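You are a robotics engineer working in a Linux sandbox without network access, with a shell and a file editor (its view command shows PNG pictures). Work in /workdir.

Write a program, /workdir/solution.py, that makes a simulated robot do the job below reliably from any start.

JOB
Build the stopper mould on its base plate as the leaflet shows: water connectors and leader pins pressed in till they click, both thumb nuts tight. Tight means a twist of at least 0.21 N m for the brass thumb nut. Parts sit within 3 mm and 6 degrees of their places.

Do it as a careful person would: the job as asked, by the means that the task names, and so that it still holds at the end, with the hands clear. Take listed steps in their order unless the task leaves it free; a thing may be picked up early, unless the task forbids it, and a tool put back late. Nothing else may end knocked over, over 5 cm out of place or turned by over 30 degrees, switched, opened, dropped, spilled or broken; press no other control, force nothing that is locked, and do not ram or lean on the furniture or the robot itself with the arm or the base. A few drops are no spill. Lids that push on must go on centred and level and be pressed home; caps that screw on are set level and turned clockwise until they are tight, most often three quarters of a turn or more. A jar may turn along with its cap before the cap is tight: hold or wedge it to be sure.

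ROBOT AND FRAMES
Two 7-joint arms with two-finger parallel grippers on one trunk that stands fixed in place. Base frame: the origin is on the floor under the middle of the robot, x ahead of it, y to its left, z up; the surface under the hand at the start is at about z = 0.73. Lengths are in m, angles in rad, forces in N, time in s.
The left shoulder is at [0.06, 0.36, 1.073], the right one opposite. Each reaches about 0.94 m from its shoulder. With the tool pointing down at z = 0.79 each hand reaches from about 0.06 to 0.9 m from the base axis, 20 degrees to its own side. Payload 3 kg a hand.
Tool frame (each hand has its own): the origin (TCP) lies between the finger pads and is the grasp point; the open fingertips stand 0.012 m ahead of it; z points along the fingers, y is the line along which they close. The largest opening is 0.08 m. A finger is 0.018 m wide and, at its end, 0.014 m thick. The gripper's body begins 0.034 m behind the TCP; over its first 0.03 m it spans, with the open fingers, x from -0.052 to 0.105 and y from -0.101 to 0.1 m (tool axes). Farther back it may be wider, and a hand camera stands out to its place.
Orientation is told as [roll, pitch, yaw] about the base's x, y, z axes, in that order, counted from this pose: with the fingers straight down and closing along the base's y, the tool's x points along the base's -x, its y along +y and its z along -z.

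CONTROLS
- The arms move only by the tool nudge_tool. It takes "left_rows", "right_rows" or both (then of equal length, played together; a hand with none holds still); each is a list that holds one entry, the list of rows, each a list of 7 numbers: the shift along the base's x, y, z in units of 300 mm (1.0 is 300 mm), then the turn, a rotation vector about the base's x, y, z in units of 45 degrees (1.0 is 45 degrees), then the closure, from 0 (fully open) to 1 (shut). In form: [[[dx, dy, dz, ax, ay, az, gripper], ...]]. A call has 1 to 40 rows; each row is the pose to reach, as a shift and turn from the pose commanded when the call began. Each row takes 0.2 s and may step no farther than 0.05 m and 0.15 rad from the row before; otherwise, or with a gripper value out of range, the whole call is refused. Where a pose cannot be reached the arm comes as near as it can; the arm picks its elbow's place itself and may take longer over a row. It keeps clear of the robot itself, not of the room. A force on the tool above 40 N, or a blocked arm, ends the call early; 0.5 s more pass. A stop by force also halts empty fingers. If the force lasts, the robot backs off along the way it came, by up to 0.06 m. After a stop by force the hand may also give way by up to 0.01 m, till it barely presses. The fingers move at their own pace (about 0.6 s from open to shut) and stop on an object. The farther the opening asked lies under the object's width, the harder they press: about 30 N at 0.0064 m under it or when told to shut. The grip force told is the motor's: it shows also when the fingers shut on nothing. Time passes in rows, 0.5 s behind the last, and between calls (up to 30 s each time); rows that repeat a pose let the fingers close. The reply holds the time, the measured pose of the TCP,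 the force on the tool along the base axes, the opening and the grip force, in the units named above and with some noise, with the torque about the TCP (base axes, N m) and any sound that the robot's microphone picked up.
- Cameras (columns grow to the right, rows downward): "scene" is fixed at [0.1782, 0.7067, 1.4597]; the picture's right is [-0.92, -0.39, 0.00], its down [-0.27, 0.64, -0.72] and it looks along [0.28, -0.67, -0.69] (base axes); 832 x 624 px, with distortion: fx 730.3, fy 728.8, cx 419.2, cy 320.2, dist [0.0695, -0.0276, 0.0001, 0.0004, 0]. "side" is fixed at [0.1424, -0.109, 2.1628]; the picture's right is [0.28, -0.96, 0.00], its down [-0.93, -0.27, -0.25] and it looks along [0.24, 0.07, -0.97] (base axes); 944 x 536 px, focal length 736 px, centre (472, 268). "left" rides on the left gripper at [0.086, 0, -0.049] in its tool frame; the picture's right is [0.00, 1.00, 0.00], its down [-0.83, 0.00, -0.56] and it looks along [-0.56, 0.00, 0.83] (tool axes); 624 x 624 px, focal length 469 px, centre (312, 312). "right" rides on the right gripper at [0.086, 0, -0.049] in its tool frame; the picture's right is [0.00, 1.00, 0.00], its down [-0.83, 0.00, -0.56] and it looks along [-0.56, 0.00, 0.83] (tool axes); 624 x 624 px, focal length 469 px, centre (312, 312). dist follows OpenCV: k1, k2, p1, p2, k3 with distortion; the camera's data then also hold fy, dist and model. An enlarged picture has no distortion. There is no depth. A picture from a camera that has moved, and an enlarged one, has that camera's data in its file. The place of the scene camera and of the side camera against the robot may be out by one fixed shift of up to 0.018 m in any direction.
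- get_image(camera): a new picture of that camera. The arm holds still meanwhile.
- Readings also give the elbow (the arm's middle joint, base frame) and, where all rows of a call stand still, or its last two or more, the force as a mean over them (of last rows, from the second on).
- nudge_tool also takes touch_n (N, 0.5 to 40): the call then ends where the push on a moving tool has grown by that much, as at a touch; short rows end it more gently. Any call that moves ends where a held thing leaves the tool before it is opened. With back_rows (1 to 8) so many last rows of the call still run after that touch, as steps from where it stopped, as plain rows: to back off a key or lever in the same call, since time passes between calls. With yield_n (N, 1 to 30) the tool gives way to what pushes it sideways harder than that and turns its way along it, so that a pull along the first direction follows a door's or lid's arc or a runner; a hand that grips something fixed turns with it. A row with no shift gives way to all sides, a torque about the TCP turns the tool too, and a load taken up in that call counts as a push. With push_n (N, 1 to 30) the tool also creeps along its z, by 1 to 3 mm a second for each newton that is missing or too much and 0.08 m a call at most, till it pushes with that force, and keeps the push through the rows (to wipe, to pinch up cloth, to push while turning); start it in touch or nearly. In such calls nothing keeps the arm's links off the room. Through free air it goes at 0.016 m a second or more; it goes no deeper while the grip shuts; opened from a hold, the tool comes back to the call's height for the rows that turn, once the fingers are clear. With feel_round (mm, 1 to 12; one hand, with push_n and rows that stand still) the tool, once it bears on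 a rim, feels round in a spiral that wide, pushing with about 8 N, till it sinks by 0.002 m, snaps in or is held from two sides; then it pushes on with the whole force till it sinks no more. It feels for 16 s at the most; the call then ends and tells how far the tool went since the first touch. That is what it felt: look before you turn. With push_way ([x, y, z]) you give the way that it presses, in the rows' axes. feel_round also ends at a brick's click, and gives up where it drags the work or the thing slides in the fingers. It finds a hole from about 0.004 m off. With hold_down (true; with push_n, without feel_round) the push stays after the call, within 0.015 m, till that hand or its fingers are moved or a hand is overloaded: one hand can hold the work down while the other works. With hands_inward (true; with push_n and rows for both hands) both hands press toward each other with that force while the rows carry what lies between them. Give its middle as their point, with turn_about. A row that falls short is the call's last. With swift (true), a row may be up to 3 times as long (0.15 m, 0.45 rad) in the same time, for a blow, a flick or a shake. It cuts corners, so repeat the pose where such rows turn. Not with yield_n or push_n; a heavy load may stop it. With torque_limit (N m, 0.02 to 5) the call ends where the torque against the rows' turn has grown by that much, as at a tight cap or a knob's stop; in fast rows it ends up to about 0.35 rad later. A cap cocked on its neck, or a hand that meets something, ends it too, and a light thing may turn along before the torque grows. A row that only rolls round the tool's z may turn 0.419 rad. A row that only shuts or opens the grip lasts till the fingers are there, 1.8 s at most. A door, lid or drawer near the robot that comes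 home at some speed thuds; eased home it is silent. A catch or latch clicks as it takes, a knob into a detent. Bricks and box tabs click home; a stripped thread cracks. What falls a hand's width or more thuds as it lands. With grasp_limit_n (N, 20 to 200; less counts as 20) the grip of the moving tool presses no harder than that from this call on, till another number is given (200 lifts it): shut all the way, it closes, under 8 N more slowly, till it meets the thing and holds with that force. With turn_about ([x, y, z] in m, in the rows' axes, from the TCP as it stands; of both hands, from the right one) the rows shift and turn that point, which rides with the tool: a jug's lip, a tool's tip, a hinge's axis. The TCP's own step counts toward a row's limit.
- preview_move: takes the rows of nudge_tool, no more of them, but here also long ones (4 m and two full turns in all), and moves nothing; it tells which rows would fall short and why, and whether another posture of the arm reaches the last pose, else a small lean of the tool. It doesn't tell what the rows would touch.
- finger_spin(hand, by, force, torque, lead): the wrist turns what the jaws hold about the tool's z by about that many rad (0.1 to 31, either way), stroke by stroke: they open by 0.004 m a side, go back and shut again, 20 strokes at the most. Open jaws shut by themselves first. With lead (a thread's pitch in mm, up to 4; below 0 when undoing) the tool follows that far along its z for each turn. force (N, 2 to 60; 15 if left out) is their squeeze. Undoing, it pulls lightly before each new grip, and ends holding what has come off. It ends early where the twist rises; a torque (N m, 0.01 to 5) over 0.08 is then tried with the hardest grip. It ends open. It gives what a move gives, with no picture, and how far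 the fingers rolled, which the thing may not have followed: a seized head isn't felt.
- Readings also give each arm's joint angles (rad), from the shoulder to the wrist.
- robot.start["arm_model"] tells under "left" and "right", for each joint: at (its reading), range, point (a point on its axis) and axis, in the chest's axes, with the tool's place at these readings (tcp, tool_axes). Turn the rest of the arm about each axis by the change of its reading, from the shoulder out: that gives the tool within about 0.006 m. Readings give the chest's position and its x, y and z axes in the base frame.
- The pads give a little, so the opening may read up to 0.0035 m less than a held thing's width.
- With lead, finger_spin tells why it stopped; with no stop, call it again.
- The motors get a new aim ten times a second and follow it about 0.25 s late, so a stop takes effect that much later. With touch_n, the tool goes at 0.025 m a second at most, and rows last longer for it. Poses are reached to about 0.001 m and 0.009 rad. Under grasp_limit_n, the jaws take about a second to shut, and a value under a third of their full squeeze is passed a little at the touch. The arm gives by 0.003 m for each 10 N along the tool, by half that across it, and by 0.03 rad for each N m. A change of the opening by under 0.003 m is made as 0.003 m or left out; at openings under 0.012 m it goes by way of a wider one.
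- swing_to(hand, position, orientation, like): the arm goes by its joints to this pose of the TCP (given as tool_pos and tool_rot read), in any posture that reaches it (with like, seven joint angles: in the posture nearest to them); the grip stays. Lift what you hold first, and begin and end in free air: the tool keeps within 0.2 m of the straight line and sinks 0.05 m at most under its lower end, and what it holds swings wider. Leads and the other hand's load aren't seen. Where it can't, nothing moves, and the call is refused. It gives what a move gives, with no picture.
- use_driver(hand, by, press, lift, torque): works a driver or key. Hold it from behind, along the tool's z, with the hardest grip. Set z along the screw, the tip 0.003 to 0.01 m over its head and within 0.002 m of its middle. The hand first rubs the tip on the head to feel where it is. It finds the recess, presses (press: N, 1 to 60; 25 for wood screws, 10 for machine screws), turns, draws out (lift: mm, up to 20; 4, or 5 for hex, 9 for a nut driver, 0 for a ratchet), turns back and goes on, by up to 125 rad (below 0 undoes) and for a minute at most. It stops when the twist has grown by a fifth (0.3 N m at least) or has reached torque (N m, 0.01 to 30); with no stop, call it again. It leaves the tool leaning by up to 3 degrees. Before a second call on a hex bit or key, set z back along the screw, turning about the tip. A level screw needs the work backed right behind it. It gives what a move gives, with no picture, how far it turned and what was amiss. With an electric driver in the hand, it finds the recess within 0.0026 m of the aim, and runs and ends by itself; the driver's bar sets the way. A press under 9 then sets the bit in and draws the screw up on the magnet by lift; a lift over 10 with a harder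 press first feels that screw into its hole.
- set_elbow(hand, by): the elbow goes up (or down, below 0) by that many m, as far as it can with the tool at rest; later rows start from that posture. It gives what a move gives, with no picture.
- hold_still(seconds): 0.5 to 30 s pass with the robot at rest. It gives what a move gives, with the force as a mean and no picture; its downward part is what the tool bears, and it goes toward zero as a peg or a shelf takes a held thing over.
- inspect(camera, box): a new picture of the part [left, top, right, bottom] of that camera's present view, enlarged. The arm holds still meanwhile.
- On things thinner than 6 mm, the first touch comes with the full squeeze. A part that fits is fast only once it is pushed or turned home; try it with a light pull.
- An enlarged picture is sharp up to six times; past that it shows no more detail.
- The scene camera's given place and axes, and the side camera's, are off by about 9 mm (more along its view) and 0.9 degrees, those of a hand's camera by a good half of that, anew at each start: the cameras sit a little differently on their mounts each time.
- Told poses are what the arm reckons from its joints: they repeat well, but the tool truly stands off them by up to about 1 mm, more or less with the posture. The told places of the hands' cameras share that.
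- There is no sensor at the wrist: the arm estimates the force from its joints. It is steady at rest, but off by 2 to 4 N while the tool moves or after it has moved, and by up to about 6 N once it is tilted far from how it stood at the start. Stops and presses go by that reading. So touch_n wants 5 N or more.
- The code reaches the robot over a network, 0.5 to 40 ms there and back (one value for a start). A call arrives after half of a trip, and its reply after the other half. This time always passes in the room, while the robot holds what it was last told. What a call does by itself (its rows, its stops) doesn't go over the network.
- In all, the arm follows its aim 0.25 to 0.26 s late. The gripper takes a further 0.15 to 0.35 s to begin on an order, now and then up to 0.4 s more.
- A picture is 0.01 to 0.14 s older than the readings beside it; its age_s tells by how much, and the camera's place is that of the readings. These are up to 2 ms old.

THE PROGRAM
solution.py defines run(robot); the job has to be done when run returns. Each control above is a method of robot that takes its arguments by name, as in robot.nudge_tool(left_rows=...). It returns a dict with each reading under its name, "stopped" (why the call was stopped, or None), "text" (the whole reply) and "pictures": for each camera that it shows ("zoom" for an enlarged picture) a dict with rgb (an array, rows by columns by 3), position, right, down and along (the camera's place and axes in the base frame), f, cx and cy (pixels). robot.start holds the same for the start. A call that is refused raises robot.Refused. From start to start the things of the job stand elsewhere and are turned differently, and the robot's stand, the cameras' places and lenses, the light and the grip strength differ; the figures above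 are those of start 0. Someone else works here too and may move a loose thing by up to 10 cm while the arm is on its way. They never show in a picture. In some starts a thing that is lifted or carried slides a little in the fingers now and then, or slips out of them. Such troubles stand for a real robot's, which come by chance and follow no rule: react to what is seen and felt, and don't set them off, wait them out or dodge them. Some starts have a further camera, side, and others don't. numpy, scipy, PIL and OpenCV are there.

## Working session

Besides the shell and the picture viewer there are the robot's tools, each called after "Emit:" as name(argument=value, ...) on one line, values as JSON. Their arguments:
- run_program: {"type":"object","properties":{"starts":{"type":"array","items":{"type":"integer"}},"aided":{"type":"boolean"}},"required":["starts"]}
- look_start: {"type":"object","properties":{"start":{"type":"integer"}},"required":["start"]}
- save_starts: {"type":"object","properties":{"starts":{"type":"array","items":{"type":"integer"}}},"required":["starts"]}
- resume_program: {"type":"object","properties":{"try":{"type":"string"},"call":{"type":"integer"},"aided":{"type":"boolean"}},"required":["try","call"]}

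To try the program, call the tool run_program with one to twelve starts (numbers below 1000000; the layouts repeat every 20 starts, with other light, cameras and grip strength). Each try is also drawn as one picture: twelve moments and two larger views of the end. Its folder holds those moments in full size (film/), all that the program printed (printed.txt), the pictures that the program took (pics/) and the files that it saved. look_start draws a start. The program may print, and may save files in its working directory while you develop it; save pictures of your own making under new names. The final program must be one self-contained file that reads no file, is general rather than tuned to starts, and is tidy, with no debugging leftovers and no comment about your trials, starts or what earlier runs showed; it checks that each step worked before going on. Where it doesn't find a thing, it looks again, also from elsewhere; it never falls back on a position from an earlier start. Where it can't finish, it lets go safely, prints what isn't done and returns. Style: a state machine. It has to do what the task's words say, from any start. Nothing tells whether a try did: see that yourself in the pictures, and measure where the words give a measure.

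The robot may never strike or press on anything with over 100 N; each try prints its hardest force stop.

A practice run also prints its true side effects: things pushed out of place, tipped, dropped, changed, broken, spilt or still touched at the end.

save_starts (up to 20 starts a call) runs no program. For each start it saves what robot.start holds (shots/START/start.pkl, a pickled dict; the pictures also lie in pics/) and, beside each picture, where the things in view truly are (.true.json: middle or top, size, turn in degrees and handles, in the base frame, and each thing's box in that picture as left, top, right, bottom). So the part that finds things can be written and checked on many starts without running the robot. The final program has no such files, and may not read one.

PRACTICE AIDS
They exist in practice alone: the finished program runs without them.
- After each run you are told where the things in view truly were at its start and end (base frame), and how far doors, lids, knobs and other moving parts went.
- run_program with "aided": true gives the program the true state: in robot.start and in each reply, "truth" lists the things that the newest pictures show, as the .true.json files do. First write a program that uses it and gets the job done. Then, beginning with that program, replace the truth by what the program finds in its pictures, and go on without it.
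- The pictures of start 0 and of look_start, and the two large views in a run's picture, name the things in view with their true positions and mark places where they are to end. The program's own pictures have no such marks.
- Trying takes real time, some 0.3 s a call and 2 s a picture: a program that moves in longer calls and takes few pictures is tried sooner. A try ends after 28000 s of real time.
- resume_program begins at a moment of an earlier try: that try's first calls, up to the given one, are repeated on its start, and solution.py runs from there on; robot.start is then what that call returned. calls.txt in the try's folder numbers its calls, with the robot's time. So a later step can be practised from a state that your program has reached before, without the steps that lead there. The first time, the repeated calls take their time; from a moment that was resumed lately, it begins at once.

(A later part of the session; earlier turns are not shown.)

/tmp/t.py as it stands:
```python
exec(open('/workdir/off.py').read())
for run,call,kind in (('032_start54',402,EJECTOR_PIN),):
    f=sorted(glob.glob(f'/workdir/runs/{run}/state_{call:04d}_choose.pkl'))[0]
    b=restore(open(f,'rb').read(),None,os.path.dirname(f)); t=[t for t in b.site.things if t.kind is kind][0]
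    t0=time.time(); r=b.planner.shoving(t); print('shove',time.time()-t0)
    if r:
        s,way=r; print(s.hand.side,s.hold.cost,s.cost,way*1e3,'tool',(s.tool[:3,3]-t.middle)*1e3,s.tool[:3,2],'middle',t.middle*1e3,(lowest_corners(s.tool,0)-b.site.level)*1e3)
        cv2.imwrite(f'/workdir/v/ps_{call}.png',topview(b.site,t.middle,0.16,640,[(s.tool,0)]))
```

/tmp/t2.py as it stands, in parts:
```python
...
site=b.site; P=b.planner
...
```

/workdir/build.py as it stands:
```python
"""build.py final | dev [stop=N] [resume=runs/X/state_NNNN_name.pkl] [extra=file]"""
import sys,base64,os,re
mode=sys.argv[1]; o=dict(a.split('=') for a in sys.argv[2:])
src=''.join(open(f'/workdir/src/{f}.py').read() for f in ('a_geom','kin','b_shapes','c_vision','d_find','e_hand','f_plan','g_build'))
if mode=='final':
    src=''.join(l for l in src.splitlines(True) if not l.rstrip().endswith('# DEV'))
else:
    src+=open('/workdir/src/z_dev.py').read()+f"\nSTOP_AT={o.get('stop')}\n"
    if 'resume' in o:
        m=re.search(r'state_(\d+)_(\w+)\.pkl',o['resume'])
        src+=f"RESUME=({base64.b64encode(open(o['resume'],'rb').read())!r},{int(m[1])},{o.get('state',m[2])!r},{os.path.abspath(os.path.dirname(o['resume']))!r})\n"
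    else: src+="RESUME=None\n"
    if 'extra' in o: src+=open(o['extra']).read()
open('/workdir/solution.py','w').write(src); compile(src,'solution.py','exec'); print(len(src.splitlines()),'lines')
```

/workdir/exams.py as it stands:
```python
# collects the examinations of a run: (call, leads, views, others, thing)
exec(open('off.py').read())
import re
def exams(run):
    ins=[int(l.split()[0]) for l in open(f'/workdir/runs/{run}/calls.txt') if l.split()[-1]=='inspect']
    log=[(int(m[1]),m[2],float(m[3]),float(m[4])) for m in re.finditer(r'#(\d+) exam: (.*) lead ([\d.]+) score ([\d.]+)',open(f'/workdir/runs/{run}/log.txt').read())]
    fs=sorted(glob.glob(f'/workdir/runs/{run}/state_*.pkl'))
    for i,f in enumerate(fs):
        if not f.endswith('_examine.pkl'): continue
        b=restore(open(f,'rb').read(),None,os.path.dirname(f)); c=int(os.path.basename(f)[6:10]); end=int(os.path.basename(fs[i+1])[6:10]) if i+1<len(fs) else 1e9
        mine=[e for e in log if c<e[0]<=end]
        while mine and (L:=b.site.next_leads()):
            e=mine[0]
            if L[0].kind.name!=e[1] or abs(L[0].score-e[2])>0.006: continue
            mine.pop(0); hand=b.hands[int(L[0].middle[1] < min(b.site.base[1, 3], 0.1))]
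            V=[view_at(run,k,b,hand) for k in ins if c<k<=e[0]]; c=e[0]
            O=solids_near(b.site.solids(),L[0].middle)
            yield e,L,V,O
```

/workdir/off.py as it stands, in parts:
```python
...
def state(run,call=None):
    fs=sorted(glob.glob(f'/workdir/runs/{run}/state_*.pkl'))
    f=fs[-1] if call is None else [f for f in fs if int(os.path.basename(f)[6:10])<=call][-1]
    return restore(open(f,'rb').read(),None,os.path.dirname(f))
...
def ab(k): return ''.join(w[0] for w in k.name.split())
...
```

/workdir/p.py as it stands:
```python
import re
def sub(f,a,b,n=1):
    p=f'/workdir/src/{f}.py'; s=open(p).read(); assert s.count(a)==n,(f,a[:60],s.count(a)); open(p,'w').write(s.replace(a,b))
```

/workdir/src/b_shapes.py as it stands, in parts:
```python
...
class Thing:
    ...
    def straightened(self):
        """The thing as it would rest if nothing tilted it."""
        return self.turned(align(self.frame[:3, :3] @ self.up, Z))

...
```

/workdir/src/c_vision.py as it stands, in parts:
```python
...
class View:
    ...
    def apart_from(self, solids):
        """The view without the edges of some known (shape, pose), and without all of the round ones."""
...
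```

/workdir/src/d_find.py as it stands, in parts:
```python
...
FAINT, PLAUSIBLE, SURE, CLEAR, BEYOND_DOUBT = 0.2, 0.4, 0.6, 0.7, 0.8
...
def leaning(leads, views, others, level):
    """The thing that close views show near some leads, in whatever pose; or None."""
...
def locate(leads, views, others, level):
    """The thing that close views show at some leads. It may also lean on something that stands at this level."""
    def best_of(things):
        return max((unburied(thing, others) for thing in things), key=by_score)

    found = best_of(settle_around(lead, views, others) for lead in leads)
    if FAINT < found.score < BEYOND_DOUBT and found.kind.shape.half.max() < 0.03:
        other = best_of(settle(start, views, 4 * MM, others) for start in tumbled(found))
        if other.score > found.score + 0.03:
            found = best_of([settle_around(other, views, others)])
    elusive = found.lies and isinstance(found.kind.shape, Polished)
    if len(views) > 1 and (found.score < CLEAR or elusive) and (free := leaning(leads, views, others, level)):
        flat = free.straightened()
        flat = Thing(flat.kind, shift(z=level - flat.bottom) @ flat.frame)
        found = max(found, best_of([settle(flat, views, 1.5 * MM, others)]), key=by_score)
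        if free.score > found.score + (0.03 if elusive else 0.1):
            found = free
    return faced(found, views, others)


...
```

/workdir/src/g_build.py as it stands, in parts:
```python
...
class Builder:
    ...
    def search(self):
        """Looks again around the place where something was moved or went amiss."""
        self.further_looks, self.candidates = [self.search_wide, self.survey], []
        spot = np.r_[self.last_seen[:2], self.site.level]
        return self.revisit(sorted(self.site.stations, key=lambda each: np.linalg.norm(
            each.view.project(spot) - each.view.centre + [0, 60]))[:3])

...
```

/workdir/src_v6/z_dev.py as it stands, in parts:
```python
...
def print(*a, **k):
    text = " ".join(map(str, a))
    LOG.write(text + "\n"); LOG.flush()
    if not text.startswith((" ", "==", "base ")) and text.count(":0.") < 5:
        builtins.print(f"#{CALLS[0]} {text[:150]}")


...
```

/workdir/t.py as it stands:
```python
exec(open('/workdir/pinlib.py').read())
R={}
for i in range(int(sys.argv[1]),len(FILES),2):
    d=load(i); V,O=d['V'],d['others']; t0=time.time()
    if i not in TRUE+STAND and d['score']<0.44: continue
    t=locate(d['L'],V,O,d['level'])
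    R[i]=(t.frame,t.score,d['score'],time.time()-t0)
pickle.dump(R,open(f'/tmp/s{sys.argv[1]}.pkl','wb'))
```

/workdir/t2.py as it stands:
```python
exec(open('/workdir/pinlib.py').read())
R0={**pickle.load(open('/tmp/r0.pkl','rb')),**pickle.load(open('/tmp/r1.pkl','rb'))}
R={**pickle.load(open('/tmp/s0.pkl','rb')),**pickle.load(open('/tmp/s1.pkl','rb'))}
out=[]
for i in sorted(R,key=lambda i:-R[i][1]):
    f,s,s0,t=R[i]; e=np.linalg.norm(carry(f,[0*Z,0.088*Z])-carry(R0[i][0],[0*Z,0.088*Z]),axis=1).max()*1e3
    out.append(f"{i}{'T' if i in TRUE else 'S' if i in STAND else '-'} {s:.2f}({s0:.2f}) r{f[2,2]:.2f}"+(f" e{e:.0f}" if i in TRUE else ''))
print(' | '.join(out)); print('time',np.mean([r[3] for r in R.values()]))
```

View /workdir/v/m1.png

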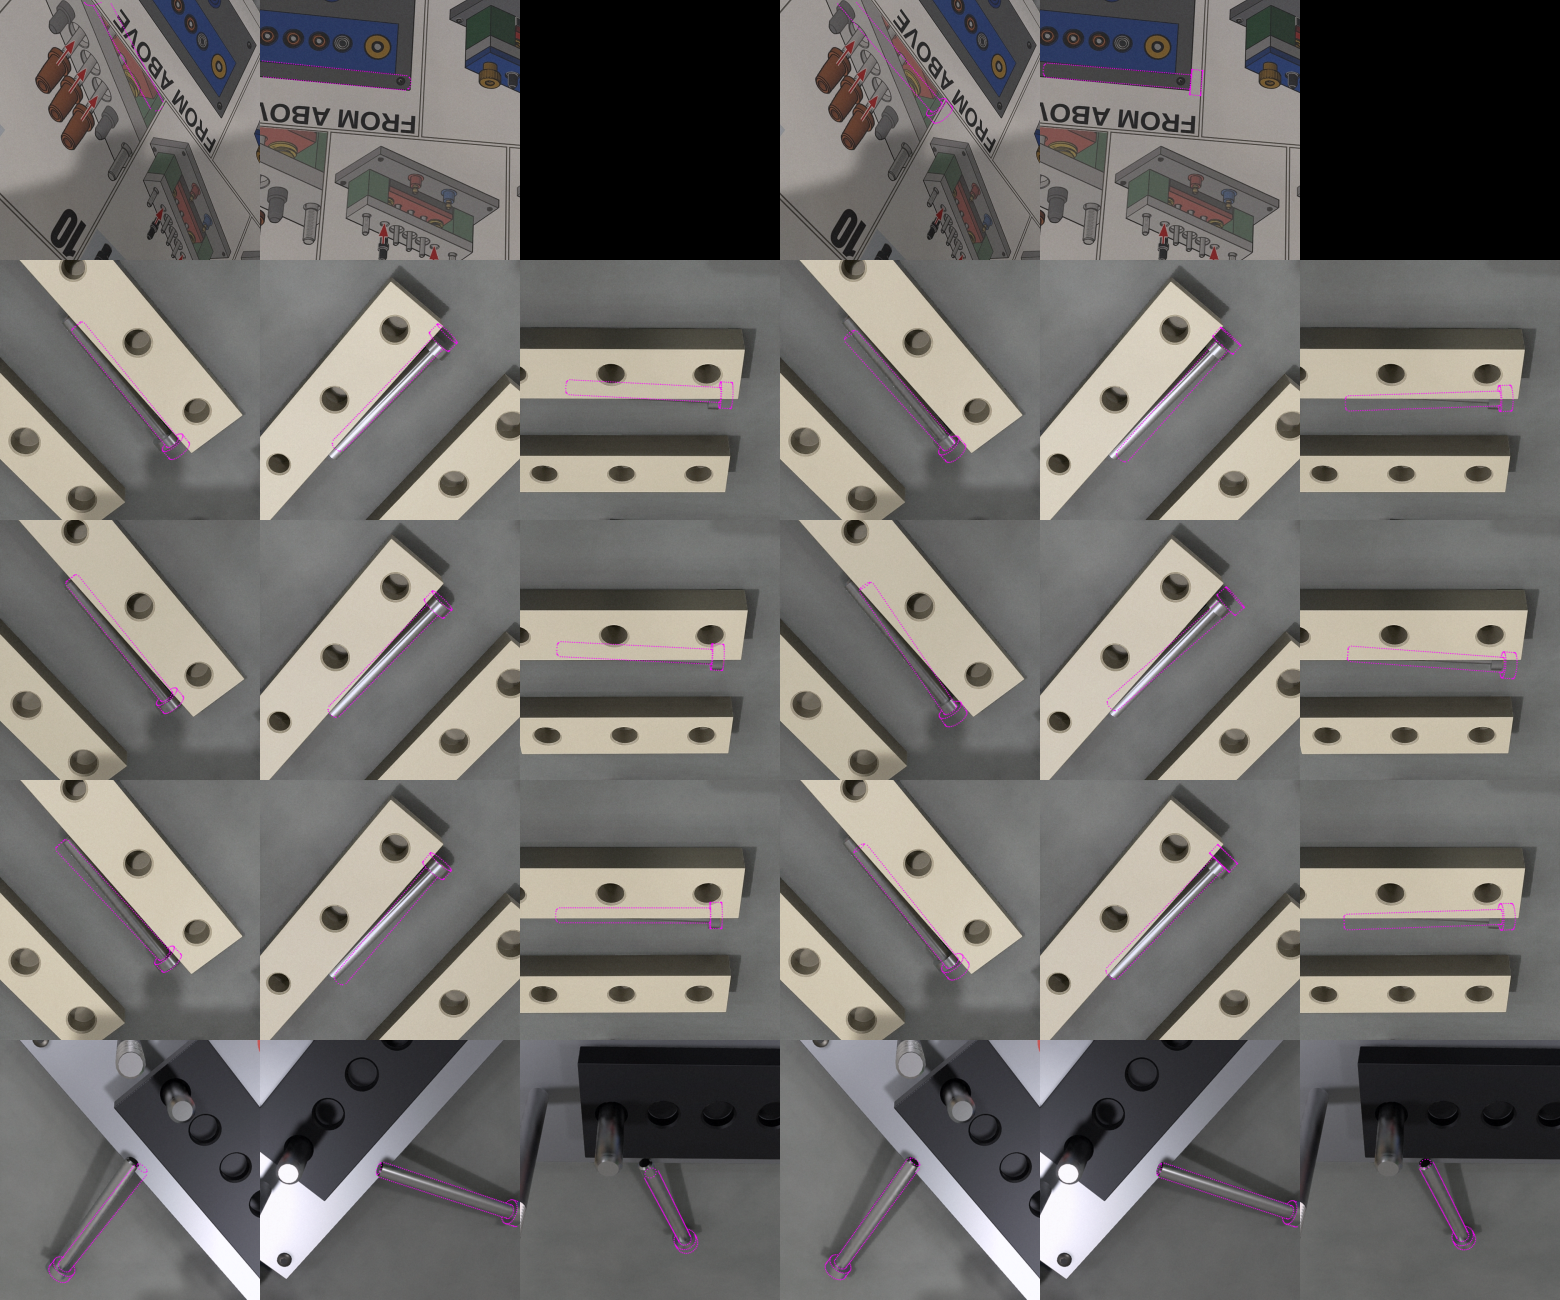

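```bash
cd /workdir && python3 - <<'E'
exec(open('p.py').read())
sub('d_find','''        flat = free.straightened()
''','''        if elusive and PLAUSIBLE < free.score < CLEAR:
            free = max(free, leaning([free], views, others, level) or free, key=by_score)
        flat = free.straightened()
''')
E
cat > reg.py <<'E'
import sys,os
os.environ['OMP_NUM_THREADS']='1'; os.environ['OPENBLAS_NUM_THREADS']='1'
exec(open('/workdir/exams.py').read())
cv2.setNumThreads(1); dev_view=lambda *a,**k:None
np.set_printoptions(precision=1,suppress=True,linewidth=190)
for d in sorted(glob.glob('/workdir/runs/03[23]_*'))[int(sys.argv[1])::2]:
    run=os.path.basename(d); txt=open(d+'/log.txt').read(); level=state(run).site.level; first=int(re.search(r'== #(\d+)',txt)[1]); seen=[]
    for e,L,V,O in exams(run):
        if e[1]=='ejector pin' or e[0]<=first or not 0.42<e[3]<0.8: continue
        m=re.search(rf'#{e[0]} exam: .* at \[(.*?)\] rise (\S+)',txt); mid=np.array(m[1].split(),float)
        if any(np.linalg.norm(mid-s)<3 for s in seen): continue
        seen.append(mid); V=[v.apart_from(O) for v in V]; t=locate(L,V,O,level); off=np.linalg.norm(t.middle*1e3-mid)
        print(run,e[0],ab(t.kind),f"{e[3]:.2f}->{t.score:.2f} off {off:.1f} rise {m[2]}->{t.frame[2,2]:.2f}",'CHANGED' if off>1.5 or abs(t.score-e[3])>0.04 else '',flush=True)
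E
time (python3 reg.py 0 > /tmp/g0.txt & python3 reg.py 1 >/tmp/g1.txt; wait); cat /tmp/g?.txt | wc -l; grep -h CHANGED /tmp/g?.txt
sed -i "s/if i not in TRUE+STAND and d\['score'\]<0.44/if i not in (100,52,8,54,117,130,138,7,94,110,111,104,98)/" t.py; (python3 t.py 0 & python3 t.py 1; wait); python3 t2.py
```

```text
32
032_start55 347 rrp 0.50->0.38 off 25.8 rise 1.00->1.00 CHANGED
033_start1 557 lp 0.78->0.72 off 0.2 rise 0.00->0.00 CHANGED
033_start13 220 bep 0.76->0.69 off 2.5 rise 0.97->0.98 CHANGED
033_start13 864 scp 0.47->0.46 off 1.7 rise 1.00->1.00 CHANGED
032_start56 571 bcp 0.55->0.44 off 25.3 rise 1.00->1.00 CHANGED
100T 0.74(0.45) r0.20 e6 | 52T 0.73(0.51) r0.16 e4 | 54T 0.72(0.34) r0.15 e2 | 98T 0.70(0.46) r0.20 e1 | 104T 0.66(0.65) r0.22 e2 | 7T 0.64(0.60) r0.18 e1 | 130T 0.63(0.54) r-0.04 e12 | 94T 0.62(0.57) r-0.04 e3 | 8T 0.58(0.58) r0.15 e6 | 110- 0.57(0.45) r0.57 | 138T 0.53(0.55) r-0.04 e18 | 117T 0.53(0.60) r-0.02 e8 | 111- 0.51(0.46) r0.07
time 7.617603191962609
real	1m38.244s
user	2m37.725s
sys	0m5.264s
```

```bash
cd /workdir && ls && wc -l src/*.py && python3 build.py final && python3 -m py_compile solution.py && wc -l solution.py && python3 build.py dev && python3 -m py_compile solution.py && wc -l solution.py
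```

```text
__pycache__
an1.py
bench.py
build.py
cal.npy
cal1.py
cal2.npy
cal2.py
dbg.py
dev.py
dev_0000_check.jpg
devcal.py
dump.py
dump.txt
ex1.py
ex2.py
ex3.py
ex4.py
ex5.py
exams.py
fixup.py
flow.sh
heldsum.py
heldtest.py
lg.sh
log.txt
mont.py
nutx.py
off.py
p.py
pics
pinlib.py
pinset.pkl
pinset.py
pinset2.py
pstress.py
rect.py
reg.py
runs
shots
slips.py
solution.py
src
src_v1
src_v2
src_v3
src_v4
src_v5
src_v6
start0
stress.py
stress_pins.py
t.py
t1.py
t2.py
t3.py
tf.sh
tfind.py
tmap.py
tplan.py
tplan2.py
v
verify.sh
vlib.py
xlib.py
    82 src/a_geom.py
   352 src/b_shapes.py
   354 src/c_vision.py
   353 src/d_find.py
   161 src/e_hand.py
   582 src/f_plan.py
   576 src/g_build.py
    80 src/kin.py
   125 src/z_dev.py
  2665 total
2530 lines
2530 solution.py
2668 lines
2668 solution.py
```

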